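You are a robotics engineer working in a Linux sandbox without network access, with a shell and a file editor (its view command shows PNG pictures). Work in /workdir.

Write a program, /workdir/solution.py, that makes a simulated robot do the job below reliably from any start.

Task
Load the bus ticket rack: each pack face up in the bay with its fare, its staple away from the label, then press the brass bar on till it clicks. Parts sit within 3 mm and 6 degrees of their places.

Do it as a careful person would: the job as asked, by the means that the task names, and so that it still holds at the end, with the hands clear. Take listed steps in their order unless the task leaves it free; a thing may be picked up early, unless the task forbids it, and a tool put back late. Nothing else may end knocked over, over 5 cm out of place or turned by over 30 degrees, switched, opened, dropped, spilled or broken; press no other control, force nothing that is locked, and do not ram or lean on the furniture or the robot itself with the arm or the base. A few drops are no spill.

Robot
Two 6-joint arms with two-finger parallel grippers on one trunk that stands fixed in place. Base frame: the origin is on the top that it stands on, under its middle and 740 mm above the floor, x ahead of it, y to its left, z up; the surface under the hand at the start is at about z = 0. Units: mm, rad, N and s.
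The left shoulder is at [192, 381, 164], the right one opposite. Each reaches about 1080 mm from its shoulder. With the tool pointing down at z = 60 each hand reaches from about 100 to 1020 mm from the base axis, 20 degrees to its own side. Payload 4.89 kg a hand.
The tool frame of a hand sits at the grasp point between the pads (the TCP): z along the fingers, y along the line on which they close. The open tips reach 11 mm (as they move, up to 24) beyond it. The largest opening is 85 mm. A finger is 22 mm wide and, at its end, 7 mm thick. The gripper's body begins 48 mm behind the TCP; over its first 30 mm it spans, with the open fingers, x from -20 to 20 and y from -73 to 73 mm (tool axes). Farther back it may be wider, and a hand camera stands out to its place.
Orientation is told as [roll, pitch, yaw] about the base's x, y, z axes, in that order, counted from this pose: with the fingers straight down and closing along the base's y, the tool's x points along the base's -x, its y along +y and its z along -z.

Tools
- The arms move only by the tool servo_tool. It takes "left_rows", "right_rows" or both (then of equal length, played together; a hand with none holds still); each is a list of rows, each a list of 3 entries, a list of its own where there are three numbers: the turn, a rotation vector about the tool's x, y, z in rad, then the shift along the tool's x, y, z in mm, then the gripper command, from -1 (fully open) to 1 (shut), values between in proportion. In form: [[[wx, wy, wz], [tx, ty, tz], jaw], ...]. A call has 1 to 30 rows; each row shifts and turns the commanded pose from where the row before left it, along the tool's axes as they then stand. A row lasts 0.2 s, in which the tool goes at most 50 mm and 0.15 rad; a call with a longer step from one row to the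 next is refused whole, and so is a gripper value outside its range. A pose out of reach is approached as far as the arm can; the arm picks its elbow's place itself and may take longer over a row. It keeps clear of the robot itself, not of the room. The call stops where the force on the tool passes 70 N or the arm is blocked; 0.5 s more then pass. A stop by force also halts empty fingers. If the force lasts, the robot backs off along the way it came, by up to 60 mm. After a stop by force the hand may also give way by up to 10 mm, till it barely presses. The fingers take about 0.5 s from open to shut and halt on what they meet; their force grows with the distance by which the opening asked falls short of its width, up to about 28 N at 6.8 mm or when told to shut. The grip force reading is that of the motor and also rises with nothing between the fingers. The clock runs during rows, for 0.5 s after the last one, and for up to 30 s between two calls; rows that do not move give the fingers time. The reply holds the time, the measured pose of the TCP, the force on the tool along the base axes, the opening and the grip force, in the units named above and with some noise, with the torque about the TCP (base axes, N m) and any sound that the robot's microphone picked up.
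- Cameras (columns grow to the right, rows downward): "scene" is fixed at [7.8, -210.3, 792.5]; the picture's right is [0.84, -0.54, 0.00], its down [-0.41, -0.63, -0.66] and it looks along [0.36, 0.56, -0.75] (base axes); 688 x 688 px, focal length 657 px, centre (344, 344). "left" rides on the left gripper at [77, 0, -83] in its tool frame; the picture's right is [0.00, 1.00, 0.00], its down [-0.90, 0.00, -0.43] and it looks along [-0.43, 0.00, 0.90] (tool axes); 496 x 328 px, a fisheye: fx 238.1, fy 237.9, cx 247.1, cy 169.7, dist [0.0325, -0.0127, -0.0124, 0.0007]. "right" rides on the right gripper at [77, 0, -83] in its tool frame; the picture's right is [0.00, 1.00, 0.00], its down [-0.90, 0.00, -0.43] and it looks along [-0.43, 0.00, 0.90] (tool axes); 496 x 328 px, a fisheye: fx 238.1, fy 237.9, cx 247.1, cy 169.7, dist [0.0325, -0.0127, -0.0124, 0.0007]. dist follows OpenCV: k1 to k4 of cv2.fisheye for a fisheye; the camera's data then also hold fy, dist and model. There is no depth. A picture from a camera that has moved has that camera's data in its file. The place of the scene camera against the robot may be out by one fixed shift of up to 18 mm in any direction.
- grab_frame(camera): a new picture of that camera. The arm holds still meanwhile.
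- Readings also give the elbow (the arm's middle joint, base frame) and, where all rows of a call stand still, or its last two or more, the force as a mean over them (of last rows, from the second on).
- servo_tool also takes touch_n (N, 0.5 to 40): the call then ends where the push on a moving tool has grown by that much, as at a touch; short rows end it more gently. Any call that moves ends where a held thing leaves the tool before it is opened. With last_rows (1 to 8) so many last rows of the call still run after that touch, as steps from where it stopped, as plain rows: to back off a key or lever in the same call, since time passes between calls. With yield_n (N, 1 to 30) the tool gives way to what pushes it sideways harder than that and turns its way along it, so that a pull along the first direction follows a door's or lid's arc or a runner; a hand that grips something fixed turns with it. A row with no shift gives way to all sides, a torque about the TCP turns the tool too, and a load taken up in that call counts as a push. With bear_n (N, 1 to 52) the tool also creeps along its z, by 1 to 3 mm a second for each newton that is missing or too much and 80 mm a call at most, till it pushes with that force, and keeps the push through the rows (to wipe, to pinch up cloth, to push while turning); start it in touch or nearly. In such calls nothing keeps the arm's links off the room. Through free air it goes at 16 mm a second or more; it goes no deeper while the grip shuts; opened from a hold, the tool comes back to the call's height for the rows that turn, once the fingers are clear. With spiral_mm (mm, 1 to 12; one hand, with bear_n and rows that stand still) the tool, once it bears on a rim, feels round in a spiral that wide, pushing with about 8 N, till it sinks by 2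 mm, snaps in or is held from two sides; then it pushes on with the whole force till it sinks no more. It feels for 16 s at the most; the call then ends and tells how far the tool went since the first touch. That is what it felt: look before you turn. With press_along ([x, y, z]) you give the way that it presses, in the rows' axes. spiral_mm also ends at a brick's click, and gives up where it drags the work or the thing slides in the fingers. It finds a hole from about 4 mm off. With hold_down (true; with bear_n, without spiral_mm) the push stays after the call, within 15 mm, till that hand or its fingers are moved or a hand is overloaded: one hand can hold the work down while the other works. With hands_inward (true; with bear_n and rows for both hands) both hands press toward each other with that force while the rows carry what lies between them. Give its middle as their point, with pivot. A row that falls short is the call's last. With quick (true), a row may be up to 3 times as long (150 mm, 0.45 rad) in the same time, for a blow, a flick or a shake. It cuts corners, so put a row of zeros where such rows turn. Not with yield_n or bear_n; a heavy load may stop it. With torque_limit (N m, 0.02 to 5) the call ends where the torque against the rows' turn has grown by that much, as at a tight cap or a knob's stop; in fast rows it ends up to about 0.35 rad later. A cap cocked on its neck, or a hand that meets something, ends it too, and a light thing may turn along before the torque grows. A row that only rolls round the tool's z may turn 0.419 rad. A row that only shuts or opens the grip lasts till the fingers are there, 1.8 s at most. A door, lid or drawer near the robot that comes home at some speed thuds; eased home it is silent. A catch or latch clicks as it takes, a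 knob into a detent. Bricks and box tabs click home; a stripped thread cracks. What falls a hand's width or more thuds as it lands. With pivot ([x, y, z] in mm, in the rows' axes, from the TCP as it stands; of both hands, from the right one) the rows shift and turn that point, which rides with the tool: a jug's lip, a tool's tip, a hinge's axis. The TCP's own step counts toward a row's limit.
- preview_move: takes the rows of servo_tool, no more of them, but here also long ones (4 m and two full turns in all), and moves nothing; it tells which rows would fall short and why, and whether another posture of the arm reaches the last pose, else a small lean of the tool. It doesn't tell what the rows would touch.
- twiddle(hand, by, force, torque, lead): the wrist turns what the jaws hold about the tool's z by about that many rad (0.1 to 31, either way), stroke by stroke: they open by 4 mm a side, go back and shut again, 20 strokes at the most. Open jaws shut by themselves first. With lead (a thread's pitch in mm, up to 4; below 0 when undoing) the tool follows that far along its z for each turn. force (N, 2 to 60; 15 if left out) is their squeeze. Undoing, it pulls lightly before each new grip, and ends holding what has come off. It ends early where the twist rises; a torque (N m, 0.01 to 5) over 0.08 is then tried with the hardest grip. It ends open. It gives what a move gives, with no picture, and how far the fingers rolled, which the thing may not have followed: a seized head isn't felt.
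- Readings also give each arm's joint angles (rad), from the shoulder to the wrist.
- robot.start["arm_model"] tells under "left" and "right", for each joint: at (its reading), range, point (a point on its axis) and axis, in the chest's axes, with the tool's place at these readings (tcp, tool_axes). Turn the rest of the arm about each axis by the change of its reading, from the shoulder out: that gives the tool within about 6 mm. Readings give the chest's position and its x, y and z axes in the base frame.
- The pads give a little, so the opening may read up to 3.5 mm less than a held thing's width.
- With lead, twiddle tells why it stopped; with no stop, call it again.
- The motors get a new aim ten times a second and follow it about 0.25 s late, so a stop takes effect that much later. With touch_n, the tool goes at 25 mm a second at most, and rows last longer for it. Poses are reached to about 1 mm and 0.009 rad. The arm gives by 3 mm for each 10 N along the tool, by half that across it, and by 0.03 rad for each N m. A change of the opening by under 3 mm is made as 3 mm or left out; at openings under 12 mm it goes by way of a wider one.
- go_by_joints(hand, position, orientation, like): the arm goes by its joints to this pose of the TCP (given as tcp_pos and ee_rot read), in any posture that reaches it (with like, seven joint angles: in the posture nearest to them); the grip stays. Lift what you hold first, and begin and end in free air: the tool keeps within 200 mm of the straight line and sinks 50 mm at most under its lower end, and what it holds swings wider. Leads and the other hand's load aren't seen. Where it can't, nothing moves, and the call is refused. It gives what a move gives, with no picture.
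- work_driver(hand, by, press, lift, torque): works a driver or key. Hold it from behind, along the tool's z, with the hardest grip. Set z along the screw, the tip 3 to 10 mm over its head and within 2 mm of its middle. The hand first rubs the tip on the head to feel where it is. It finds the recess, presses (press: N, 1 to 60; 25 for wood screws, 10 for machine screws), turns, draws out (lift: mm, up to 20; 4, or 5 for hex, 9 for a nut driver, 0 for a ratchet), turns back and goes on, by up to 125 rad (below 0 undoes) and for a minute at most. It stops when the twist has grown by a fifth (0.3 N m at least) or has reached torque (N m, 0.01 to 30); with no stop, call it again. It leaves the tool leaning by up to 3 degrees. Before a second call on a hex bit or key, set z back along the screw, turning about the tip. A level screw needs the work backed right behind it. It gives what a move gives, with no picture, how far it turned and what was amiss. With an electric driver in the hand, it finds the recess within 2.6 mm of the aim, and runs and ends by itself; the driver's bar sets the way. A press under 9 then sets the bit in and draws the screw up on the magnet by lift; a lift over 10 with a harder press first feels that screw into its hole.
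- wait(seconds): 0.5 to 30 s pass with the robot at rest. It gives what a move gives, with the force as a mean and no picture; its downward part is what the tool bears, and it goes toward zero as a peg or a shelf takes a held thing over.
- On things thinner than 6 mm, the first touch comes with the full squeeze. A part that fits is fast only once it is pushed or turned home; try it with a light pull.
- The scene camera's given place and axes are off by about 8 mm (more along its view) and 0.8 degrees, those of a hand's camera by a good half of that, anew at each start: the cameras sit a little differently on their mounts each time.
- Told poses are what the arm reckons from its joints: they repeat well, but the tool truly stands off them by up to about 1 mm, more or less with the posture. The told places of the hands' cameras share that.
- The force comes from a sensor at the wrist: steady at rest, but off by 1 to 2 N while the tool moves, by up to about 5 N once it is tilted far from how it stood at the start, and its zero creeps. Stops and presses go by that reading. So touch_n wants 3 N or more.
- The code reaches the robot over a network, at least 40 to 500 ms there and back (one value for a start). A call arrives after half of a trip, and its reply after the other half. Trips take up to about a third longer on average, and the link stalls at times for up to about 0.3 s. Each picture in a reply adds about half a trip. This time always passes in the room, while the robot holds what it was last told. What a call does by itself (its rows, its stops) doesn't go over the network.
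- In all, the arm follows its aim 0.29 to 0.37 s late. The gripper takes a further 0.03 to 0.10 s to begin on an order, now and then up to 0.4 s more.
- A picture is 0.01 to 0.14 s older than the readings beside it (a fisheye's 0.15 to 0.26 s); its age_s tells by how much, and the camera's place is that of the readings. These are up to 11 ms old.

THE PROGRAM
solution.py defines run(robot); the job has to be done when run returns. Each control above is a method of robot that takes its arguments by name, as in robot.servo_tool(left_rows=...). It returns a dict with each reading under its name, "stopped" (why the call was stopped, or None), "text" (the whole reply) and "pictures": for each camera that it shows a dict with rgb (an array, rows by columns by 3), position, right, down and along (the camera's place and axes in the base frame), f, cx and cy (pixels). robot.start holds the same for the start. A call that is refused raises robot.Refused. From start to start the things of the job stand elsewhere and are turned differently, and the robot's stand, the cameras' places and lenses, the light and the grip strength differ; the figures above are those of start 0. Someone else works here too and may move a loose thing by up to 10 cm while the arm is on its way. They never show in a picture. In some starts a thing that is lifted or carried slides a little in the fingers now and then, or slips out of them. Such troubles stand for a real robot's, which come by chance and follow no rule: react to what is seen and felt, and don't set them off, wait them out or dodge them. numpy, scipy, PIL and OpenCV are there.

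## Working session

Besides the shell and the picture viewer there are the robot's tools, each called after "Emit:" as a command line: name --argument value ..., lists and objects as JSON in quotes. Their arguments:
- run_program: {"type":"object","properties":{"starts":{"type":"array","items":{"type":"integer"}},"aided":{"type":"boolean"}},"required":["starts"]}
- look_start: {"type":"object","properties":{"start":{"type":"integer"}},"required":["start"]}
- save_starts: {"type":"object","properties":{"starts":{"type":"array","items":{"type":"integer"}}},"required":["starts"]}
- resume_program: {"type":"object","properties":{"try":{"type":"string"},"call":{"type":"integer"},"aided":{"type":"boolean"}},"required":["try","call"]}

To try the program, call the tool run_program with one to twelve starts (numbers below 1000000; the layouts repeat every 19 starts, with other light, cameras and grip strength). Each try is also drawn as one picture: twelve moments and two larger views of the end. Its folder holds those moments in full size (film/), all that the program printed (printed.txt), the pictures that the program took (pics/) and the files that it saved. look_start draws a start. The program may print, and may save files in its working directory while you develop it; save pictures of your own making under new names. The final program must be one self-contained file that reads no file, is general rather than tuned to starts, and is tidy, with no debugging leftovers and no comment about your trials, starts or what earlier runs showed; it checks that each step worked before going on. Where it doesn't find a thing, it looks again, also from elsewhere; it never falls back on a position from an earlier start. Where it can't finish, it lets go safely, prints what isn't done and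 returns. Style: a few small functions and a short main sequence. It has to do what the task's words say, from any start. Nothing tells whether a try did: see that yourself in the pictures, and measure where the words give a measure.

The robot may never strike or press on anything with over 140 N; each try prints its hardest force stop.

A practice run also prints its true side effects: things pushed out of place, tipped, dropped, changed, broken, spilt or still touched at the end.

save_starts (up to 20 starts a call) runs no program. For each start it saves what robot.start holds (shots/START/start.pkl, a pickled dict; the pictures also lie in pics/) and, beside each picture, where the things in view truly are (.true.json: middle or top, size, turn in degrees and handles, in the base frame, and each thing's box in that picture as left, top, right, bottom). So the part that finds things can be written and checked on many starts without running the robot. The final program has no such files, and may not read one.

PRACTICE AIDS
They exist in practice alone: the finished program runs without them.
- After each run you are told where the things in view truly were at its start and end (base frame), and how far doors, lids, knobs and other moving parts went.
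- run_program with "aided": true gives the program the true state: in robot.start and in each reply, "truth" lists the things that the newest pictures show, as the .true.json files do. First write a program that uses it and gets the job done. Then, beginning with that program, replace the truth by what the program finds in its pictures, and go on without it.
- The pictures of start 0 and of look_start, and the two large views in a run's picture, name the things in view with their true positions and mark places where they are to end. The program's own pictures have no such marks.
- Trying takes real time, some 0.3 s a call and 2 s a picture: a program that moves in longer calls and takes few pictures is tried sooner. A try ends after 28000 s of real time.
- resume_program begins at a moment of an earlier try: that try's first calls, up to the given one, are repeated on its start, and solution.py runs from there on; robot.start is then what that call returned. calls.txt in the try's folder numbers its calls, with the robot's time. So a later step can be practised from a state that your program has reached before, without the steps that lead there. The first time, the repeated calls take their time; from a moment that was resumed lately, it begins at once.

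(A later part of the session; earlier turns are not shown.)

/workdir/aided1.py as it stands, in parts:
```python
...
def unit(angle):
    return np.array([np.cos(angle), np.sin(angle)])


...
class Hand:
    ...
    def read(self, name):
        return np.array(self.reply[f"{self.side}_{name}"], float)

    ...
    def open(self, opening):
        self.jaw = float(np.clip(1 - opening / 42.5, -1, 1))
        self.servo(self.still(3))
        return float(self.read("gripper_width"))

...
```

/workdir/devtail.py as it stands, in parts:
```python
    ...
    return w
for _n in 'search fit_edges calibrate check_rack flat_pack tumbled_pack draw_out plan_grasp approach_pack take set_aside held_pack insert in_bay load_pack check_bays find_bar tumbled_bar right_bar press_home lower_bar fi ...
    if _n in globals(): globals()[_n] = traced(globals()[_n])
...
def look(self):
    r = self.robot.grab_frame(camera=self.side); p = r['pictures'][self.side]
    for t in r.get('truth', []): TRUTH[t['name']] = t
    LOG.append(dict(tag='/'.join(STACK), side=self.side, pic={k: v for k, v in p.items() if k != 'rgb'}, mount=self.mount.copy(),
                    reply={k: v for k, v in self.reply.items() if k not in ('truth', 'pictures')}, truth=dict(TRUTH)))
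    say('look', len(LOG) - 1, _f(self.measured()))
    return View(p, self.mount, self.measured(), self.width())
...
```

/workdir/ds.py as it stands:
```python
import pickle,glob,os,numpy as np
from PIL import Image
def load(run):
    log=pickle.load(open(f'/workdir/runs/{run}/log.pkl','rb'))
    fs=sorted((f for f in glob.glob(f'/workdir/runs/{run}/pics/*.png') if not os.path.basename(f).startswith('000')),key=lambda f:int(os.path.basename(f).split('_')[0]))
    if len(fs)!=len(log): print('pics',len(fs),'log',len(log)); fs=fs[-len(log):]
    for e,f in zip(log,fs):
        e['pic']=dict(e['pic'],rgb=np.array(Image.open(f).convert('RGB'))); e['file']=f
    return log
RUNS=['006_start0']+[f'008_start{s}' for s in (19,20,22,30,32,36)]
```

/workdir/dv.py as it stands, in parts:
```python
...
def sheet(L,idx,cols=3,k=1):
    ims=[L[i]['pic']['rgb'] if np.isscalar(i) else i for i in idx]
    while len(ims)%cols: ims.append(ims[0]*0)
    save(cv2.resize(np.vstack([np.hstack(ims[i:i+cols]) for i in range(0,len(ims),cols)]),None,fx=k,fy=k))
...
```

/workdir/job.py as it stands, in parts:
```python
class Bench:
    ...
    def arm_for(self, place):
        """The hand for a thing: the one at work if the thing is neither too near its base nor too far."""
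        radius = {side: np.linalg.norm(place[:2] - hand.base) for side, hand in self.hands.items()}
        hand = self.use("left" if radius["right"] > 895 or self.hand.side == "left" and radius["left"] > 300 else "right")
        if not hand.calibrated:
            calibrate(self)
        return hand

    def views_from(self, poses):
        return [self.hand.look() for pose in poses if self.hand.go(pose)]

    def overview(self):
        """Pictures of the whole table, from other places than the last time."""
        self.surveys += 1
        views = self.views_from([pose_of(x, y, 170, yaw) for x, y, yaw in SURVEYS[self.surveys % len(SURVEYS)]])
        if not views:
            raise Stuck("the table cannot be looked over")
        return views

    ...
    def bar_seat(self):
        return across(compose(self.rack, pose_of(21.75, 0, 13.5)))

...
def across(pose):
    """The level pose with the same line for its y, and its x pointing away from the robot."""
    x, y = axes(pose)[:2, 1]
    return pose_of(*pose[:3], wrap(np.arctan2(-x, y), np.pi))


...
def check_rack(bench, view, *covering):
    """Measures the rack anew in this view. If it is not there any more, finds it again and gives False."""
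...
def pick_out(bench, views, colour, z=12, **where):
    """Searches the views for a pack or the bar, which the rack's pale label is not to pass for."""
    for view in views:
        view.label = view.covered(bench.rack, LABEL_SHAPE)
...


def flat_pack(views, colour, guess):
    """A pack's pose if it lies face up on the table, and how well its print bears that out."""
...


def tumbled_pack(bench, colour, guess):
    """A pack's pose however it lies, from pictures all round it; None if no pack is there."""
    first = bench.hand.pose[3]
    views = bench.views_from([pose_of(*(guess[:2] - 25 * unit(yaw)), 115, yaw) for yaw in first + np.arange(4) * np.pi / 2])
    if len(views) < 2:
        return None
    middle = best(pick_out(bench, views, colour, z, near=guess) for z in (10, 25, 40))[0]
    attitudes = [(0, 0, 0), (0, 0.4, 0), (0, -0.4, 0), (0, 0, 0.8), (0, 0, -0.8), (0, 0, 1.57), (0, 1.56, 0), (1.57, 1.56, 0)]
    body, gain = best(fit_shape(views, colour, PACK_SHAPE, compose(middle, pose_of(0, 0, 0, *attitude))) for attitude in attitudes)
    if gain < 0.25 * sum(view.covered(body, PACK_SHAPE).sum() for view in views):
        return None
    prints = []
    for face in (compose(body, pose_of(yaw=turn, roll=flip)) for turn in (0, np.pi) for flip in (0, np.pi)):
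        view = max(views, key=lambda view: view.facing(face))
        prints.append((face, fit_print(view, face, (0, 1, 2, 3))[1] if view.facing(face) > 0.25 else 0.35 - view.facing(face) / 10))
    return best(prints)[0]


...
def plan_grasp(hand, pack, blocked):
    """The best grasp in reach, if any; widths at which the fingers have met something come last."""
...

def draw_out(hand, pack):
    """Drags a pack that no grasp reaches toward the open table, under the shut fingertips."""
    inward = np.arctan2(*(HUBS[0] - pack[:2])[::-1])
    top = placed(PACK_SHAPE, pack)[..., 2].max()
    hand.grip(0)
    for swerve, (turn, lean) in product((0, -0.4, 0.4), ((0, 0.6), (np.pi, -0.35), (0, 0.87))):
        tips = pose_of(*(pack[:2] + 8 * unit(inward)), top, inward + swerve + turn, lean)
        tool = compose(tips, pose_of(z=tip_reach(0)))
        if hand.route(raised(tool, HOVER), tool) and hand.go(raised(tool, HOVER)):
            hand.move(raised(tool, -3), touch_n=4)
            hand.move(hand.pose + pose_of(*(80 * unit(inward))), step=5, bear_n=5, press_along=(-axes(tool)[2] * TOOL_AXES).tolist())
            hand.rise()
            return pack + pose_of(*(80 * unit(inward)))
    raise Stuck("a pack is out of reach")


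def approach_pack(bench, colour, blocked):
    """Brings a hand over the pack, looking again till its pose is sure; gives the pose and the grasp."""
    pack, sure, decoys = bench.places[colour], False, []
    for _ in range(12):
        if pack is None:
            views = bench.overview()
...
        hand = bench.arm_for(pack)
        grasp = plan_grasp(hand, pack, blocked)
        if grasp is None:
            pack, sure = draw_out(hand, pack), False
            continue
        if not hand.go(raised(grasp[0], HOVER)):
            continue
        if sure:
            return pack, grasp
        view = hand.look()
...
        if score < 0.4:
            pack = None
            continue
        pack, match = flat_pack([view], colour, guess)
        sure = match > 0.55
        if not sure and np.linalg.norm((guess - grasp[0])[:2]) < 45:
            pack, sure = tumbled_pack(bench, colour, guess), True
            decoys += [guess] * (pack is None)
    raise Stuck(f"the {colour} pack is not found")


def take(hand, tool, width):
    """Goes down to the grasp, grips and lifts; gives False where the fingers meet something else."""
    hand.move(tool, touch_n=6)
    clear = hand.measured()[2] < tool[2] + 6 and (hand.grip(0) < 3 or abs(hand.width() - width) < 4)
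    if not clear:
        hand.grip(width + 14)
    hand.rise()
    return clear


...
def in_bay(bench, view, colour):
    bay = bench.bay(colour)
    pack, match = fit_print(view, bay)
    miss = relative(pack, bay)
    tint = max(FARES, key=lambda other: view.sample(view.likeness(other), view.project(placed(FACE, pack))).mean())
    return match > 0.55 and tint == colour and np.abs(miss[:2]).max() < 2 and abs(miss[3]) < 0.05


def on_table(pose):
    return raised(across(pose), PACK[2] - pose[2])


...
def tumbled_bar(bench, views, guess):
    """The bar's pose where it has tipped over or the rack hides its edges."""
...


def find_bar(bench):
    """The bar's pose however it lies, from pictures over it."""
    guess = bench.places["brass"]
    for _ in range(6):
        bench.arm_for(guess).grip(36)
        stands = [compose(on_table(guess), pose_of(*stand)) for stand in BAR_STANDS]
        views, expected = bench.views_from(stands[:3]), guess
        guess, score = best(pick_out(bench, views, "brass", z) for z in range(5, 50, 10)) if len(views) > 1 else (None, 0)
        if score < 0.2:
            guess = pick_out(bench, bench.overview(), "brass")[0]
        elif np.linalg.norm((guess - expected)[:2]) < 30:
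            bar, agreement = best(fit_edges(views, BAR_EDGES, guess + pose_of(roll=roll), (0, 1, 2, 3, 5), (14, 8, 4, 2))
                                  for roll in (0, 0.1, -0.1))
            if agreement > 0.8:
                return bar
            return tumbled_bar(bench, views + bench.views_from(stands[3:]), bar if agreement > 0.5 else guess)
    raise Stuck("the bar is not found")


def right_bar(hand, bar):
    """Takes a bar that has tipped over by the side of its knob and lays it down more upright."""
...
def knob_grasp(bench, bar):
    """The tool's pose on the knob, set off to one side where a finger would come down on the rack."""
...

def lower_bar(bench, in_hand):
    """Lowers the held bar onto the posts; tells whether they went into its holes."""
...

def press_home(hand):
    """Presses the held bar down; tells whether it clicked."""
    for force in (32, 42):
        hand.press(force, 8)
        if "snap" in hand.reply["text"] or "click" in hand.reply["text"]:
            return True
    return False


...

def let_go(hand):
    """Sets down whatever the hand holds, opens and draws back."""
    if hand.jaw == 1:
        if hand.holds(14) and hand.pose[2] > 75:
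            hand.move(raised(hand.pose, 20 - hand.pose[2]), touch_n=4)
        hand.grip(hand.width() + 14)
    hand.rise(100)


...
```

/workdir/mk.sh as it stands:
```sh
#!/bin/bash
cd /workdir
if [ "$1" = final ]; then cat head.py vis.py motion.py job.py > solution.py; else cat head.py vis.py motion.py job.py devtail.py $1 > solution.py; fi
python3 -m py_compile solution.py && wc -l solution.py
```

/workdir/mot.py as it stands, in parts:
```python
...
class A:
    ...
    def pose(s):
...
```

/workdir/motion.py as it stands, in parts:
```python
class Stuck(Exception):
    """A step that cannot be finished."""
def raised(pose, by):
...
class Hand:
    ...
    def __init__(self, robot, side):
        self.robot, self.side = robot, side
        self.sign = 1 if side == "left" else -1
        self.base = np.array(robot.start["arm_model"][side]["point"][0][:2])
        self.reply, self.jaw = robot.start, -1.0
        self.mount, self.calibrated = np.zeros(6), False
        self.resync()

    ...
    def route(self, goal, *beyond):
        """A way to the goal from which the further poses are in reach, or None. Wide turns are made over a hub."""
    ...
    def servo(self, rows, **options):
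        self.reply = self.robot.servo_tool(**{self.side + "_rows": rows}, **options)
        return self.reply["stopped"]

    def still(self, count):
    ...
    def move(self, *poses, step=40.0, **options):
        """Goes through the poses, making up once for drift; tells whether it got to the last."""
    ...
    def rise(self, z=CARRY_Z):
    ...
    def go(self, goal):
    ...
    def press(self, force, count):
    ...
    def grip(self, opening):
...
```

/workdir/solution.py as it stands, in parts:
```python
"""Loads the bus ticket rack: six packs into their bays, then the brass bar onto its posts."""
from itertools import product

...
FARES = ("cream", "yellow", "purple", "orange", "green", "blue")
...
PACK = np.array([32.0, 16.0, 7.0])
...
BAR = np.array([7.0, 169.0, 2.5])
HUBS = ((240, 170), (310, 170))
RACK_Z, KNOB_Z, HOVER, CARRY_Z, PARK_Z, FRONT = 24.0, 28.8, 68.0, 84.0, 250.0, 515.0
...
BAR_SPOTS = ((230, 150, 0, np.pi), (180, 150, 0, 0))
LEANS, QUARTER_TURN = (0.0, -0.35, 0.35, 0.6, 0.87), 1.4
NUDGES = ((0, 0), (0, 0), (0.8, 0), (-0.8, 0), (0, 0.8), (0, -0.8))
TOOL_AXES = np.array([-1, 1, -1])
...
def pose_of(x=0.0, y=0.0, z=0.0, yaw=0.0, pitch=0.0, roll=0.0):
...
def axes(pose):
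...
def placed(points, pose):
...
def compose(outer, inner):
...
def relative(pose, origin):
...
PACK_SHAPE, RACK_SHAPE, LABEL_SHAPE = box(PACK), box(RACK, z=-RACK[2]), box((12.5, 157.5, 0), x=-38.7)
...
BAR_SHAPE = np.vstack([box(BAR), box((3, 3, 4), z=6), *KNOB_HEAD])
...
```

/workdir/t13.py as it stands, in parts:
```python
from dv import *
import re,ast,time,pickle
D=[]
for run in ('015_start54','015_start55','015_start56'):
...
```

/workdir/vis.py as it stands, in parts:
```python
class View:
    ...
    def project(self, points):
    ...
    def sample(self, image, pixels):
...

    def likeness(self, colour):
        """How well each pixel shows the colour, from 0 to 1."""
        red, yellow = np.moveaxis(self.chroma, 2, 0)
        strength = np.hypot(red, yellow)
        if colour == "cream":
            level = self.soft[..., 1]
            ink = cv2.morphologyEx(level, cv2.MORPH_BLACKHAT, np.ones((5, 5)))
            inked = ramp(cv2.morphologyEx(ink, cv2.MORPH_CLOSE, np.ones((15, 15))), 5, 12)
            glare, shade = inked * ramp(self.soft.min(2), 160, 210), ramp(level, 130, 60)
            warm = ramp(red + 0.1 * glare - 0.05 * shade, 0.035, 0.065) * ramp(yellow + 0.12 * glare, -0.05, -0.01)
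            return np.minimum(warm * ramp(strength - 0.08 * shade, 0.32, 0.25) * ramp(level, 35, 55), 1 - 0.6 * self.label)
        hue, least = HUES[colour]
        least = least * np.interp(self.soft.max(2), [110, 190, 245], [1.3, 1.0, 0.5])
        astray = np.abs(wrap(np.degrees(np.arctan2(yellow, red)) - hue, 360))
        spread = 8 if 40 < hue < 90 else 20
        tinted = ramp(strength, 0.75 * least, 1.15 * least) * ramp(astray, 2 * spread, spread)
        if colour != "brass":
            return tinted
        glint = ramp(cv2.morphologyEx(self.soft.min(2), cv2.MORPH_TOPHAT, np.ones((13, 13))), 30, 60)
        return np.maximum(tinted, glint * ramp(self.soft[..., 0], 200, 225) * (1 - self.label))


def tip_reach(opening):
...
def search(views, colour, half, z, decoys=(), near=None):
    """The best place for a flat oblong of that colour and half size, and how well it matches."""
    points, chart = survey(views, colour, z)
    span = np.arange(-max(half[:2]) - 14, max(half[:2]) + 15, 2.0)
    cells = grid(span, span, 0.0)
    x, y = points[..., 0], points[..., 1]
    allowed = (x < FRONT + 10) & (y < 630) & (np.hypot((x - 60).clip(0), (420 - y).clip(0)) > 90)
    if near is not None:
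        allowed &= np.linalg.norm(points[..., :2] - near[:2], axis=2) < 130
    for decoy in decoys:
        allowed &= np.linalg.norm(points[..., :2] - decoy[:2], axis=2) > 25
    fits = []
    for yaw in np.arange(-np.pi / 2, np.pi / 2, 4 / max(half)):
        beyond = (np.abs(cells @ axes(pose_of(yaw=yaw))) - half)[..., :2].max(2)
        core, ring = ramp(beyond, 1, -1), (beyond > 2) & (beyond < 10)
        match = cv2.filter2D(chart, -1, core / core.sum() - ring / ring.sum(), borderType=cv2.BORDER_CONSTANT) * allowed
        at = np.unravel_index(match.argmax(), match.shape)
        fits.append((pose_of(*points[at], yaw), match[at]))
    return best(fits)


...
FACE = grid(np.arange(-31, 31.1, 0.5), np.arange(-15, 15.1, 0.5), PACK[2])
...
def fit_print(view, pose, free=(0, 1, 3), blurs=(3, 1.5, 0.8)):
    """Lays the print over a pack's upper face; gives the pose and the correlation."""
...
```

```bash
cd /workdir && python3 - <<'E'
def sub(f,a,b,n=1):
    s=open(f).read(); assert s.count(a)>=1,(f,a); 
    if n==1: assert s.count(a)==1,(f,a,s.count(a))
    open(f,'w').write(s.replace(a,b))
sub('vis.py','''    allowed = (x < FRONT + 10) & (y < 630) & (np.hypot((x - 60).clip(0), (420 - y).clip(0)) > 90)
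''','''    off_the_arm = np.hypot((x - LEFT_BASE[0]).clip(0), (LEFT_BASE[1] - y).clip(0)) > 90
    allowed = off_the_arm & (x < FRONT + (10 if colour == "brass" else -10)) & (y > -200) & (y < 630)
''')
sub('head.py','HUBS = ((240, 170), (310, 170))','HUBS, LEFT_BASE = ((240, 170), (310, 170)), (60, 420)')
sub('vis.py','''    def likeness(self, colour):''','''    def tint(self, pose):
        """The fare whose colour a pack at this pose shows most."""
        return max(FARES, key=lambda colour: self.sample(self.likeness(colour), self.project(placed(FACE, pose))).mean())

    def likeness(self, colour):''')
sub('job.py','''    tint = max(FARES, key=lambda other: view.sample(view.likeness(other), view.project(placed(FACE, pack))).mean())
    return match > 0.55 and tint == colour and''','''    return match > 0.55 and view.tint(pack) == colour and''')
s=open('job.py').read()
a=s.index('def approach_pack'); b=s.index('def take')
s=s[:a]+'''def approach_pack(bench, colour, blocked):
    """Brings a hand over the pack, looking again till its pose is sure; gives the pose and the grasp."""
    pack, sure, decoys = bench.places[colour], False, []
    for _ in range(16):
        if pack is None:
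            views = bench.overview()
            pack, sure = flat_pack(views, colour, pick_out(bench, views, colour, decoys=decoys)[0])[0], False
        hand = bench.arm_for(pack)
        grasp = plan_grasp(hand, pack, blocked)
        if sure and not grasp:
            pack, sure = draw_out(hand, pack), False
            continue
        stand = raised(grasp[0], HOVER) if grasp else pose_of(*(pack[:2] + 80 * unit(inward(pack))), 120, inward(pack) + np.pi)
        if hand.go(stand):
            if sure:
                return pack, grasp
            view = hand.look()
            guess, score = pick_out(bench, [view], colour, decoys=decoys, near=pack)
            if score > 0.4 and view.tint(guess) == colour:
                found, match = flat_pack([view], colour, guess)
                sure = match > 0.55 or np.linalg.norm((guess - pack)[:2]) < 45
                found = found if match > 0.55 or not sure or not grasp else tumbled_pack(bench, colour, guess)
                if found is not None:
                    pack = found
                    continue
        pack, decoys = None, decoys[-2:] + [pack]
    raise Stuck(f"the {colour} pack is not found")


'''+s[b:]
open('job.py','w').write(s)
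E
grep -n "inward" job.py
```

```text
171:    inward = np.arctan2(*(HUBS[0] - pack[:2])[::-1])
175:        tips = pose_of(*(pack[:2] + 8 * unit(inward)), top, inward + swerve + turn, lean)
179:            hand.move(hand.pose + pose_of(*(80 * unit(inward))), step=5, bear_n=5, press_along=(-axes(tool)[2] * TOOL_AXES).tolist())
181:            return pack + pose_of(*(80 * unit(inward)))
197:        stand = raised(grasp[0], HOVER) if grasp else pose_of(*(pack[:2] + 80 * unit(inward(pack))), 120, inward(pack) + np.pi)
```

```bash
cd /workdir && python3 - <<'E'
def sub(f,a,b,n=1):
    s=open(f).read(); assert s.count(a)>=1,(f,a); 
    if n==1: assert s.count(a)==1,(f,a,s.count(a))
    open(f,'w').write(s.replace(a,b))
s=open('job.py').read()
a=s.index('def draw_out'); b=s.index('def take')
s=s[:a]+'''def inward(pose):
    """The point 80 mm on from a pose toward the open table, facing that way."""
    yaw = np.arctan2(*(HUBS[0] - pose[:2])[::-1])
    return pose_of(*(pose[:2] + 80 * unit(yaw)), PACK[2], yaw)


def draw_out(hand, pack):
    """Drags a pack that no grasp reaches toward the open table, under the shut fingertips."""
    goal, top = inward(pack), placed(PACK_SHAPE, pack)[..., 2].max()
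    shift = pose_of(*(goal - pack)[:2])
    hand.grip(0)
    for swerve, (turn, lean) in product((0, -0.4, 0.4), ((0, 0.6), (np.pi, -0.35), (0, 0.87))):
        tips = pose_of(*(pack + shift / 10)[:2], top, goal[3] + swerve + turn, lean)
        tool = compose(tips, pose_of(z=tip_reach(0)))
        if hand.route(raised(tool, HOVER), tool) and hand.go(raised(tool, HOVER)):
            hand.move(raised(tool, -3), touch_n=4)
            hand.move(hand.pose + shift, step=5, bear_n=5, press_along=(-axes(tool)[2] * TOOL_AXES).tolist())
            hand.rise()
            return pack + shift
    raise Stuck("a pack is out of reach")


def inspect_pack(bench, colour, expected, decoys):
    """Looks for the pack from where the hand is; gives its pose, or None, and whether that is sure."""
    view = bench.hand.look()
    guess, score = pick_out(bench, [view], colour, decoys=decoys, near=expected)
    if score < 0.4 or view.tint(guess) != colour:
        return None, False
    pack, match = flat_pack([view], colour, guess)
    if match > 0.55 or np.linalg.norm((guess - expected)[:2]) > 45:
        return pack, match > 0.55
    return tumbled_pack(bench, colour, guess), True


def approach_pack(bench, colour, blocked):
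    """Brings a hand over the pack, looking again till its pose is sure; gives the pose and the grasp."""
    pack, sure, decoys = bench.places[colour], False, []
    for _ in range(16):
        if pack is None:
            views = bench.overview()
            pack, sure = flat_pack(views, colour, pick_out(bench, views, colour, decoys=decoys)[0])[0], False
        hand, expected = bench.arm_for(pack), pack
        grasp = plan_grasp(hand, pack, blocked)
        if sure and not grasp:
            pack, sure = draw_out(hand, pack), False
            continue
        there = hand.go(raised(grasp[0], HOVER) if grasp else inward(pack) + pose_of(z=110, yaw=np.pi))
        if there and sure:
            return pack, grasp
        pack, sure = inspect_pack(bench, colour, expected, decoys) if there else (None, False)
        if pack is None:
            decoys = decoys[-2:] + [expected]
    raise Stuck(f"the {colour} pack is not found")


'''+s[b:]
a=s.index('def press_home'); b=s.index('def let_go')
s=s[:a]+'''def on_posts(bench, bar):
    miss = relative(across(bar), bench.bar_seat())
    return axes(bar)[2, 2] > TIPPED and np.abs(miss[:2]).max() < 3 and abs(miss[3]) < 0.02 and abs(miss[2]) < 6


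def press_home(hand):
    """Presses the held bar down till it clicks."""
    for force in (32, 42):
        if not hand.clicked:
            hand.press(force, 8)


def fit_bar(bench):
    """Takes the bar by its knob, sets it on the posts and presses it on. Once it has clicked it is left alone."""
    for _ in range(12):
        bar, hand = find_bar(bench), bench.hand
        if any(other.clicked for other in bench.hands.values()):
            if on_posts(bench, bar):
                return
            break
        if axes(bar)[2, 2] < TIPPED:
            bench.places["brass"] = right_bar(hand, bar)
            continue
        knob = knob_grasp(bench, bar)
        if not hand.go(raised(knob, 50)):
            raise Stuck("the bar is out of reach")
        if on_posts(bench, bar):
            hand.move(knob, touch_n=6)
            hand.grip(0)
            press_home(hand)
        elif take(hand, knob, 18) and lower_bar(bench, pose_of(*relative(bar, knob)[:3])):
            press_home(hand)
        let_go(hand)
        bench.places["brass"] = hand.pose
    raise Stuck("the bar is not seen pressed on")


'''+s[b:]
open('job.py','w').write(s)
sub('job.py','''    if len(views) < 2:
        return None
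''','''    if len(views) < 2:
        return on_table(guess)
''')
sub('job.py','''            if agreement > 0.8:
                return bar
            return tumbled_bar(bench, views + bench.views_from(stands[3:]), bar if agreement > 0.5 else guess)
''','''            if guess[2] > 20:
                check_rack(bench, views[0], (bar, BAR_SHAPE))
            if agreement > (0.55 if on_posts(bench, bar) else 0.8):
                return bar
            return tumbled_bar(bench, views + bench.views_from(stands[3:]), bar if agreement > 0.5 else guess)
''')
sub('motion.py','''        self.mount, self.calibrated = np.zeros(6), False
''','''        self.mount, self.calibrated, self.clicked = np.zeros(6), False, False
''')
sub('motion.py','''        return self.reply["stopped"]
''','''        self.clicked |= any(line.startswith("heard") and "snap" in line for line in self.reply["text"].splitlines())
        return self.reply["stopped"]
''')
sub('head.py','LEANS, QUARTER_TURN = (0.0, -0.35, 0.35, 0.6, 0.87), 1.4','LEANS, QUARTER_TURN, TIPPED = (0.0, -0.35, 0.35, 0.6, 0.87), 1.4, np.cos(0.7)')
E
grep -n "pop, thud" runs/016*/trace.txt | cut -c1-220; python3 - <<'E'
import pickle
L=pickle.load(open('/workdir/runs/016_start61/log.pkl','rb')); print(L[-1]['reply'].keys()); print(L[-1]['reply']['text'])
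E
```

```text
runs/016_start57/trace.txt:555:991    servo {} (200.0 -8.1 186.4 -87.0 1.1 6.4) [-1.2, 0.2, -2.2] 17.5 stopped in row 7 (right hand): the force on the tool passed its limit at 83 N (the reading heard: pop, thud
dict_keys(['stopped', 'text', 'time', 'left_tcp_pos', 'left_ee_rot', 'left_wrist_force', 'left_mean force', 'left_moment', 'left_gripper_width', 'left_grasp_force', 'left_joint angles', 'left_elbow', 'right_tcp_pos', 'right_ee_rot', 'right_wrist_force', 'right_mean force', 'right_moment', 'right_gripper_width', 'right_grasp_force', 'right_joint angles', 'right_elbow', "right joints allow a turn about the tool's z of", 'chest position', 'chest axes'])
time: 958.3
left_tcp_pos: [-234.4, 689.3, 250.5]
left_ee_rot: [0.002, 0.002, 2.742]
left_wrist_force: [-0.1, -0.1, -0.4]
left_mean force: [0.1, -0.07, -0.28]
left_moment: [0.02, -0.01, -0.02]
left_gripper_width: 31.9
left_grasp_force: 0.2
left_joint angles: [-2.742, -0.253, 0.0, 2.037, 1.782, 1.573, 0.0]
left_elbow: [161.0, 384.9, 576.1]
right_tcp_pos: [359.4, 188.0, 117.7]
right_ee_rot: [0.0, 0.0, -3.074]
right_wrist_force: [-0.6, 0.2, -1.3]
right_mean force: [-0.1, 0.24, -1.16]
right_moment: [-0.03, -0.09, 0.02]
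right_gripper_width: 35.7
right_grasp_force: 0.1
right_joint angles: [0.915, 0.522, 0.0, 1.504, 2.028, 1.571, -2.295]
right_elbow: [184.1, -248.1, 531.9]
right joints allow a turn about the tool's z of: [5.236, -0.698]
chest position: [-0.1, -0.2, 164.0]
chest axes: [[1.0, 0.0, 0.0], [0.0, 1.0, 0.0], [0.0, 0.0, 1.0]]
```

```bash
cd /workdir && python3 - <<'E'
def sub(f,a,b,n=1):
    s=open(f).read(); assert s.count(a)>=1,(f,a); 
    if n==1: assert s.count(a)==1,(f,a,s.count(a))
    open(f,'w').write(s.replace(a,b))
sub('motion.py','''any(line.startswith("heard") and "snap" in line for line in self.reply["text"].splitlines())''','''bool(re.search("heard:.*(snap|click)", self.reply["text"]))''')
sub('head.py','from itertools import product','import re\nfrom itertools import product')
sub('job.py','''    for _ in range(12):
        bar, hand = find_bar(bench), bench.hand
        if any(other.clicked for other in bench.hands.values()):
''','''    for hand in bench.hands.values():
        hand.clicked = False
    for _ in range(12):
        bar, hand = find_bar(bench), bench.hand
        if any(other.clicked for other in bench.hands.values()):
''')
E
sed -i 's/approach_pack take/inspect_pack approach_pack take/' devtail.py; ./mk.sh; cat odd.py
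```

```text
1006 solution.py
import sys,glob,re
for f in sorted(sum((glob.glob(f'/workdir/runs/{p}*/trace.txt') for p in sys.argv[1:]),[])):
    L=open(f).read().split('\n'); print('==',f.split('/')[3], 'bear8:',sum("'bear_n': 8" in l for l in L), 'noroute:',sum('no route' in l for l in L), 'end',L[-2][:30])
    for l in L:
        w=l.split()
        if len(w)<2: continue
        odd = ('False' in l) or 'move failed' in l or w[1] in('tumbled_pack','draw_out','set_aside','press_home') or 'stopped' in l or 'thud' in l or (w[1] in('held_pack','lower_bar','plan_grasp') and w[-1]=='None') or 'Traceback' in l or 'Error' in l
        if w[1]=='held_pack' and w[-1]!='None':
            v=[float(x) for x in re.findall(r'-?\d+\.\d+',l)]
            odd = abs(v[0])>2.5 or abs(v[2]+21.3)>2 or len(v)>4 and max(map(abs,v[4:]))>1.5
        if w[1]=='press_home' and w[-1]=='True': odd=False
        if odd: print('  ',' '.join(w)[:150])
```

Emit:
run_program --starts '[71,68,57,131,146,113]'

```text
start 71: the program ran to its end; ended at 489 s after 259 calls; force stops 0; side effects: none; picture: runs/021_start71/film.png
truly, at the start (base frame, mm): ticket rack middle [377.0, 230.0, 23.0], turned -90.0 degrees; cream ticket pack middle [186.0, 240.0, 7.0], turned -178.0 degrees; yellow ticket pack middle [299.0, 518.0, 7.0], turned -148.0 degrees; purple ticket pack middle [393.0, -42.0, 7.0], turned 20.0 degrees; orange ticket pack middle [250.0, 395.0, 7.0], turned -37.0 degrees; green ticket pack middle [271.0, 87.0, 7.0], turned 104.0 degrees; blue ticket pack middle [158.0, 21.0, 7.0], turned 54.0 degrees; keeper bar middle [485.0, 285.0, 11.0], turned -94.0 degrees; leaflet middle [626.0, 131.0, 133.0], turned -89.0 degrees; letter k block middle [455.0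, -175.0, 12.0], turned -95.0 degrees; letter r block middle [325.0, -112.0, 12.0], turned -101.0 degrees; letter j block middle [390.0, -175.0, 12.0], turned -93.0 degrees; letter l block middle [325.0, -175.0, 12.0], turned -96.0 degrees; letter u block middle [260.0, -112.0, 12.0], turned -83.0 degrees; letter u block middle [260.0, -175.0, 12.0], turned -101.0 degrees; leaflet middle [639.0, -330.0, 133.0], turned -90.0 degrees
truly, at the end (base frame, mm): ticket rack middle [378.0, 230.0, 23.0], turned -90.0 degrees; cream ticket pack middle [385.0, 356.0, 27.0], turned -90.0 degrees; yellow ticket pack middle [386.0, 305.0, 27.0], turned -90.0 degrees; purple ticket pack middle [385.0, 255.0, 27.0], turned -90.0 degrees; orange ticket pack middle [385.0, 206.0, 27.0], turned -90.0 degrees; green ticket pack middle [385.0, 155.0, 27.0], turned -90.0 degrees; blue ticket pack middle [385.0, 106.0, 27.0], turned -90.0 degrees; keeper bar middle [399.0, 230.0, 46.0], turned -90.0 degrees; leaflet middle [639.0, -330.0, 133.0], turned -90.0 degrees; leaflet middle [626.0, 131.0, 133.0], turned -89.0 degrees; type chase middle [375.0, -330.0, 8.0], turned -90.0 degrees; letter k block middle [455.0, -175.0, 12.0], turned -95.0 degrees; letter j block middle [390.0, -175.0, 12.0], turned -93.0 degrees; letter l block middle [325.0, -175.0, 12.0], turned -96.0 degrees; letter u block middle [260.0, -175.0, 12.0], turned -101.0 degrees; letter r block middle [325.0, -112.0, 12.0], turned -101.0 degrees
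Done: all six packs are in their bays and the bar has clicked on.

start 68: the program ran to its end; ended at 770 s after 460 calls; force stops 0; side effects: none; picture: runs/021_start68/film.png
truly, at the start (base frame, mm): ticket rack middle [367.0, 162.0, 23.0], turned 91.0 degrees; cream ticket pack middle [173.0, 158.0, 7.0], turned -170.0 degrees; yellow ticket pack middle [256.0, 297.0, 7.0], turned 99.0 degrees; purple ticket pack middle [133.0, 248.0, 7.0], turned -168.0 degrees; orange ticket pack middle [183.0, 370.0, 7.0], turned -49.0 degrees; green ticket pack middle [247.0, 155.0, 7.0], turned 21.0 degrees; blue ticket pack middle [283.0, -82.0, 7.0], turned -7.0 degrees; keeper bar middle [481.0, 103.0, 11.0], turned 93.0 degrees; leaflet middle [629.0, 184.0, 133.0], turned -93.0 degrees; letter r block middle [325.0, -162.0, 12.0], turned -101.0 degrees; letter k block middle [455.0, -225.0, 12.0], turned -95.0 degrees; letter j block middle [390.0, -225.0, 12.0], turned -93.0 degrees; letter u block middle [260.0, -162.0, 12.0], turned -83.0 degrees; letter l block middle [325.0, -225.0, 12.0], turned -96.0 degrees; letter u block middle [260.0, -225.0, 12.0], turned -101.0 degrees
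truly, at the end (base frame, mm): ticket rack middle [367.0, 162.0, 23.0], turned 91.0 degrees; cream ticket pack middle [363.0, 38.0, 27.0], turned 91.0 degrees; yellow ticket pack middle [362.0, 87.0, 27.0], turned 91.0 degrees; purple ticket pack middle [361.0, 137.0, 27.0], turned 91.0 degrees; orange ticket pack middle [359.0, 188.0, 27.0], turned 91.0 degrees; green ticket pack middle [358.0, 237.0, 27.0], turned 92.0 degrees; blue ticket pack middle [357.0, 287.0, 27.0], turned 91.0 degrees; keeper bar middle [481.0, 103.0, 11.0], turned 93.0 degrees; leaflet middle [629.0, 184.0, 133.0], turned -93.0 degrees
Not done: not all packs stay in their bays. Packs not loaded: 3d, 6d; the bar is not known to be on.

start 57: the program ran to its end; ended at 455 s after 367 calls; force stops 0; side effects: none; picture: runs/021_start57/film.png
truly, at the start (base frame, mm): ticket rack middle [373.0, 225.0, 23.0], turned -87.0 degrees; cream ticket pack middle [213.0, 200.0, 7.0], turned 85.0 degrees; yellow ticket pack middle [366.0, 474.0, 7.0], turned -10.0 degrees; purple ticket pack middle [225.0, 112.0, 7.0], turned -42.0 degrees; orange ticket pack middle [260.0, 342.0, 7.0], turned -92.0 degrees; green ticket pack middle [96.0, 313.0, 7.0], turned -102.0 degrees; blue ticket pack middle [234.0, 285.0, 7.0], turned -106.0 degrees; keeper bar middle [468.0, 239.0, 11.0], turned -89.0 degrees; leaflet middle [618.0, 213.0, 133.0], turned -93.0 degrees; letter r block middle [325.0, -112.0, 12.0], turned -101.0 degrees; letter k block middle [455.0, -175.0, 12.0], turned -95.0 degrees; letter j block middle [390.0, -175.0, 12.0], turned -93.0 degrees; letter l block middle [325.0, -175.0, 12.0], turned -96.0 degrees; letter u block middle [260.0, -112.0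, 12.0], turned -83.0 degrees; letter u block middle [260.0, -175.0, 12.0], turned -101.0 degrees; leaflet middle [639.0, -330.0, 133.0], turned -90.0 degrees
truly, at the end (base frame, mm): ticket rack middle [373.0, 225.0, 23.0], turned -87.0 degrees; cream ticket pack middle [375.0, 350.0, 27.0], turned -87.0 degrees; yellow ticket pack middle [377.0, 300.0, 27.0], turned -87.0 degrees; purple ticket pack middle [380.0, 250.0, 27.0], turned -87.0 degrees; orange ticket pack middle [381.0, 201.0, 27.0], turned -87.0 degrees; green ticket pack middle [384.0, 151.0, 27.0], turned -87.0 degrees; blue ticket pack middle [387.0, 101.0, 27.0], turned -87.0 degrees; keeper bar middle [394.0, 226.0, 46.0], turned -87.0 degrees; leaflet middle [618.0, 213.0, 133.0], turned -93.0 degrees; leaflet middle [639.0, -330.0, 133.0], turned -90.0 degrees; type chase middle [375.0, -330.0, 8.0], turned -90.0 degrees; letter k block middle [455.0, -175.0, 12.0], turned -95.0 degrees; letter j block middle [390.0, -175.0, 12.0], turned -93.0 degrees; letter l block middle [325.0, -175.0, 12.0], turned -96.0 degrees; letter u block middle [260.0, -175.0, 12.0], turned -101.0 degrees; letter r block middle [325.0, -112.0, 12.0], turned -101.0 degrees
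Done: all six packs are in their bays and the bar has clicked on.

start 131: the program ran to its end; ended at 491 s after 271 calls; force stops 0; side effects: none; picture: runs/021_start131/film.png
truly, at the start (base frame, mm): ticket rack middle [363.0, 201.0, 23.0], turned -80.0 degrees; cream ticket pack middle [133.0, 3.0, 7.0], turned -99.0 degrees; yellow ticket pack middle [322.0, 516.0, 7.0], turned 59.0 degrees; purple ticket pack middle [230.0, 114.0, 7.0], turned 176.0 degrees; orange ticket pack middle [187.0, 379.0, 7.0], turned 34.0 degrees; green ticket pack middle [105.0, 123.0, 7.0], turned 11.0 degrees; blue ticket pack middle [231.0, 225.0, 7.0], turned -153.0 degrees; keeper bar middle [472.0, 260.0, 11.0], turned -89.0 degrees; leaflet middle [622.0, 134.0, 133.0], turned -86.0 degrees; letter k block middle [455.0, -175.0, 12.0], turned -95.0 degrees; letter r block middle [325.0, -112.0, 12.0], turned -101.0 degrees; letter j block middle [390.0, -175.0, 12.0], turned -93.0 degrees; letter l block middle [325.0, -175.0, 12.0], turned -96.0 degrees; letter u block middle [260.0, -112.0, 12.0], turned -83.0 degrees; letter u block middle [260.0, -175.0, 12.0], turned -101.0 degrees; leaflet middle [639.0, -330.0, 133.0], turned -90.0 degrees
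truly, at the end (base frame, mm): ticket rack middle [364.0, 201.0, 23.0], turned -80.0 degrees; cream ticket pack middle [350.0, 325.0, 27.0], turned -80.0 degrees; yellow ticket pack middle [359.0, 276.0, 27.0], turned -81.0 degrees; purple ticket pack middle [367.0, 227.0, 27.0], turned -80.0 degrees; orange ticket pack middle [375.0, 178.0, 27.0], turned -80.0 degrees; green ticket pack middle [383.0, 128.0, 27.0], turned -81.0 degrees; blue ticket pack middle [392.0, 79.0, 27.0], turned -80.0 degrees; keeper bar middle [385.0, 204.0, 46.0], turned -81.0 degrees; leaflet middle [639.0, -330.0, 133.0], turned -90.0 degrees; leaflet middle [622.0, 134.0, 133.0], turned -86.0 degrees; type chase middle [375.0, -330.0, 8.0], turned -90.0 degrees; letter k block middle [455.0, -175.0, 12.0], turned -95.0 degrees; letter j block middle [390.0, -175.0, 12.0], turned -93.0 degrees; letter l block middle [325.0, -175.0, 12.0], turned -96.0 degrees; letter u block middle [260.0, -175.0, 12.0], turned -101.0 degrees; letter r block middle [325.0, -112.0, 12.0], turned -101.0 degrees
Done: all six packs are in their bays and the bar has clicked on.

start 146: the program ran to its end; ended at 396 s after 271 calls; force stops 0; side effects: none; picture: runs/021_start146/film.png
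truly, at the start (base frame, mm): ticket rack middle [384.0, 220.0, 23.0], turned -90.0 degrees; cream ticket pack middle [276.0, 437.0, 7.0], turned 158.0 degrees; yellow ticket pack middle [263.0, 259.0, 7.0], turned -153.0 degrees; purple ticket pack middle [275.0, -5.0, 7.0], turned -83.0 degrees; orange ticket pack middle [281.0, 148.0, 7.0], turned -174.0 degrees; green ticket pack middle [117.0, 126.0, 7.0], turned 154.0 degrees; blue ticket pack middle [155.0, 346.0, 7.0], turned 159.0 degrees; keeper bar middle [473.0, 171.0, 11.0], turned -93.0 degrees; letter k block middle [455.0, -175.0, 12.0], turned -95.0 degrees; letter r block middle [325.0, -112.0, 12.0], turned -101.0 degrees; leaflet middle [623.0, 275.0, 133.0], turned -91.0 degrees; letter j block middle [390.0, -175.0, 12.0], turned -93.0 degrees; letter l block middle [325.0, -175.0, 12.0], turned -96.0 degrees; letter u block middle [260.0, -112.0, 12.0], turned -83.0 degrees; letter u block middle [260.0, -175.0, 12.0], turned -101.0 degrees
truly, at the end (base frame, mm): ticket rack middle [384.0, 220.0, 23.0], turned -90.0 degrees; cream ticket pack middle [390.0, 345.0, 27.0], turned -90.0 degrees; yellow ticket pack middle [391.0, 295.0, 27.0], turned -90.0 degrees; purple ticket pack middle [391.0, 245.0, 27.0], turned -90.0 degrees; orange ticket pack middle [391.0, 195.0, 27.0], turned -90.0 degrees; green ticket pack middle [392.0, 145.0, 27.0], turned -89.0 degrees; blue ticket pack middle [392.0, 95.0, 27.0], turned -89.0 degrees; keeper bar middle [405.0, 220.0, 46.0], turned -90.0 degrees; leaflet middle [623.0, 275.0, 133.0], turned -91.0 degrees; letter r block middle [325.0, -112.0, 12.0], turned -101.0 degrees; letter u block middle [260.0, -112.0, 12.0], turned -83.0 degrees
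Done: all six packs are in their bays and the bar has clicked on.

start 113: the program ran to its end; ended at 360 s after 225 calls; force stops 0; side effects: none; picture: runs/021_start113/film.png
truly, at the start (base frame, mm): ticket rack middle [391.0, 241.0, 23.0], turned -93.0 degrees; cream ticket pack middle [167.0, 207.0, 7.0], turned 43.0 degrees; yellow ticket pack middle [273.0, 553.0, 7.0], turned -160.0 degrees; purple ticket pack middle [432.0, 14.0, 7.0], turned -79.0 degrees; orange ticket pack middle [272.0, 345.0, 7.0], turned -129.0 degrees; green ticket pack middle [210.0, 92.0, 7.0], turned -7.0 degrees; blue ticket pack middle [314.0, -54.0, 7.0], turned -116.0 degrees; keeper bar middle [480.0, 230.0, 11.0], turned -88.0 degrees; letter k block middle [455.0, -175.0, 12.0], turned -95.0 degrees; letter r block middle [325.0, -112.0, 12.0], turned -101.0 degrees; letter j block middle [390.0, -175.0, 12.0], turned -93.0 degrees; leaflet middle [619.0, 312.0, 133.0], turned -93.0 degrees; letter l block middle [325.0, -175.0, 12.0], turned -96.0 degrees; letter u block middle [260.0, -112.0, 12.0], turned -83.0 degrees; letter u block middle [260.0, -175.0, 12.0], turned -101.0 degrees; leaflet middle [639.0, -330.0, 133.0], turned -90.0 degrees
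truly, at the end (base frame, mm): ticket rack middle [391.0, 241.0, 23.0], turned -93.0 degrees; cream ticket pack middle [404.0, 366.0, 27.0], turned -93.0 degrees; yellow ticket pack middle [402.0, 316.0, 27.0], turned -92.0 degrees; purple ticket pack middle [400.0, 266.0, 27.0], turned -93.0 degrees; orange ticket pack middle [397.0, 216.0, 27.0], turned -93.0 degrees; green ticket pack middle [395.0, 167.0, 27.0], turned -93.0 degrees; blue ticket pack middle [393.0, 117.0, 27.0], turned -93.0 degrees; keeper bar middle [412.0, 240.0, 46.0], turned -93.0 degrees; leaflet middle [619.0, 312.0, 133.0], turned -93.0 degrees; leaflet middle [639.0, -330.0, 133.0], turned -90.0 degrees; type chase middle [375.0, -330.0, 8.0], turned -90.0 degrees; letter k block middle [455.0, -175.0, 12.0], turned -95.0 degrees; letter j block middle [390.0, -175.0, 12.0], turned -93.0 degrees; letter l block middle [325.0, -175.0, 12.0], turned -96.0 degrees; letter u block middle [260.0, -175.0, 12.0], turned -101.0 degrees; letter r block middle [325.0, -112.0, 12.0], turned -101.0 degrees
Done: all six packs are in their bays and the bar has clicked on.
```

```bash
cd /workdir && python3 odd.py 021 | cut -c1-130 | head -70; cat > t22.py <<'E'
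from dv import *
import glob,os
for r in [os.path.basename(r) for r in sorted(glob.glob('runs/021*')+glob.glob('runs/016*'))]:
    L,M=views(r); tr=open(f'runs/{r}/trace.txt').read().split('\n'); out=[]; ims=[]
    for i,e in enumerate(L):
        if e['tag'].endswith('check_bays') and len(out)<12:
            k=[j for j,l in enumerate(tr) if f' look {i} ' in l][0]; l=tr[k+1]
            import re; p=[float(x) for x in re.findall(r'-?\d+\.\d+',l)]; rack=pose_of(*p[:3],np.radians(p[3]))
            v=e['v']; v.mount=e['mount']; ims.append(v.data['rgb'])
            for n,c in enumerate(FARES):
                bay=compose(rack,pose_of(7.75,125-50*n,3))
                if np.linalg.norm((bay-v.tool)[:2])<60:
                    pk,m=fit_print(v,bay); out.append(f'{c[:2]} {m:.2f} {np.abs(relative(pk,bay)[:2]).max():.1f} {np.degrees(relative(pk,bay)[3]):.1f} {v.tint(pk)[:2]}')
    print(r,' | '.join(out))
    if r=='021_start68': sheet(None,ims[:2],2,1.5)
E
python3 t22.py
```

```text
== 021_start113 bear8: 1 noroute: 0 end 352 fit_bar -> None
   339 press_home -> None
== 021_start131 bear8: 2 noroute: 6 end 481 fit_bar -> None
   107 held_pack -> (-0.9 0.1 -25.2 -180.0 0.0 -0.0)
   274 servo {'touch_n': 4} (168.7 15.1 52.3 -90.1 -20.5 -0.1) [0.6, -1.5, -0.1] 0.0 stopped in row 2 (right hand): the held thing
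   276 set_aside -> (168.7 -0.1 31.8 -90.1 -0.5 0.0)
   466 press_home -> None
== 021_start146 bear8: 1 noroute: 14 end 387 fit_bar -> None
   143 servo {} (240.1 169.8 83.7 -63.7 -0.2 0.1) [-0.7, -0.3, 0.3] 0.0 stopped in row 5 (right hand): the held thing left the too
   143 move failed (390.8 194.7 84.0 0.6) (240.1 169.8 83.7 -63.7 -0.2 0.1) time: 142.7|left_tcp_pos: [-234.8, 690.0, 345.8]|left_
   252 set_aside -> (169.7 0.5 7.3 -0.0 0.0 0.1)
   374 press_home -> None
== 021_start57 bear8: 2 noroute: 40 end 446 fit_bar -> None
   163 plan_grasp -> None
   187 plan_grasp -> None
   207 draw_out -> (151.7 256.9 7.0 -11.9)
   384 lower_bar -> False
   433 press_home -> None
== 021_start68 bear8: 2 noroute: 14 end 766 check_bays -> None
   295 set_aside -> (169.7 0.6 7.8 0.2 -0.0 0.1)
   340 in_bay purple -> False
   372 tumbled_pack purple -> (360.8 137.3 28.5 -178.6 3.7 -0.4)
   416 in_bay cream -> False
   450 tumbled_pack cream -> (361.5 38.6 31.5 -178.4 -0.1 23.3)
   487 set_aside -> (170.2 -0.3 11.4 0.1 -0.1 23.4)
   531 in_bay cream -> False
   531 in_bay purple -> False
   566 tumbled_pack cream -> (361.9 39.1 31.0 -178.3 -0.5 25.7)
   602 set_aside -> (170.0 0.0 10.5 -0.0 -0.5 25.7)
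   684 tumbled_pack purple -> (359.6 138.9 30.4 -178.6 -0.3 25.5)
   720 set_aside -> (170.0 0.0 10.4 -0.0 -0.3 25.5)
   763 in_bay purple -> False
   766 in_bay blue -> False
== 021_start71 bear8: 0 noroute: 1 end 480 fit_bar -> None
   227 tumbled_pack cream -> None
   464 press_home -> None
016_start57 cr 0.62 0.8 0.8 cr | ye 0.76 0.3 0.2 ye | pu 0.58 0.6 -1.0 pu | or 0.69 0.8 0.6 or | gr 0.77 0.5 0.1 gr | bl 0.61 0.3 -0.1 bl
016_start61 cr 0.74 0.4 1.3 cr | ye 0.76 0.2 0.5 ye | pu 0.70 0.3 0.0 pu | or 0.76 0.4 0.7 or | gr 0.77 0.2 -0.3 gr | bl 0.71 0.3 -0.5 bl
016_start68 
016_start71 
021_start113 cr 0.66 0.2 -0.6 cr | ye 0.73 0.2 0.7 ye | pu 0.61 0.7 1.3 pu | or 0.69 1.0 0.6 or | gr 0.77 1.1 0.4 gr | bl 0.63 1.2 -1.4 bl
021_start131 cr 0.69 0.5 0.6 cr | ye 0.75 0.6 -0.1 ye | pu 0.61 1.1 -1.2 pu | or 0.70 1.0 2.0 or | gr 0.74 0.7 0.2 gr | bl 0.66 1.2 -0.7 bl
021_start146 cr 0.68 0.3 1.1 cr | ye 0.78 0.6 -0.1 ye | pu 0.70 0.8 -0.6 pu | or 0.69 1.0 1.0 or | gr 0.76 0.2 0.5 gr | bl 0.69 0.6 -0.3 bl
021_start57 cr 0.63 0.7 1.0 cr | ye 0.75 0.4 0.4 ye | pu 0.58 0.6 -0.7 pu | or 0.68 0.5 0.6 or | gr 0.76 0.4 0.3 gr | bl 0.60 0.4 -0.8 bl
021_start68 cr 0.57 0.3 0.6 cr | ye 0.77 0.4 0.7 ye | pu 0.54 0.4 0.9 pu | or 0.62 0.5 0.3 or | gr 0.79 0.2 0.7 gr | bl 0.60 0.4 0.8 bl | cr 0.54 0.3 -0.3 cr | ye 0.77 0.3 0.8 ye | pu 0.57 0.5 1.2 pu | or 0.65 0.6 0.9 or | gr 0.75 0.2 0.8 gr | bl 0.56 0.5 1.0 bl
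021_start71 cr 0.67 0.7 0.7 cr | ye 0.77 0.5 0.3 ye | pu 0.68 0.6 -0.4 pu | or 0.71 0.9 0.5 or | gr 0.78 0.3 0.3 gr | bl 0.70 0.5 0.4 bl
```

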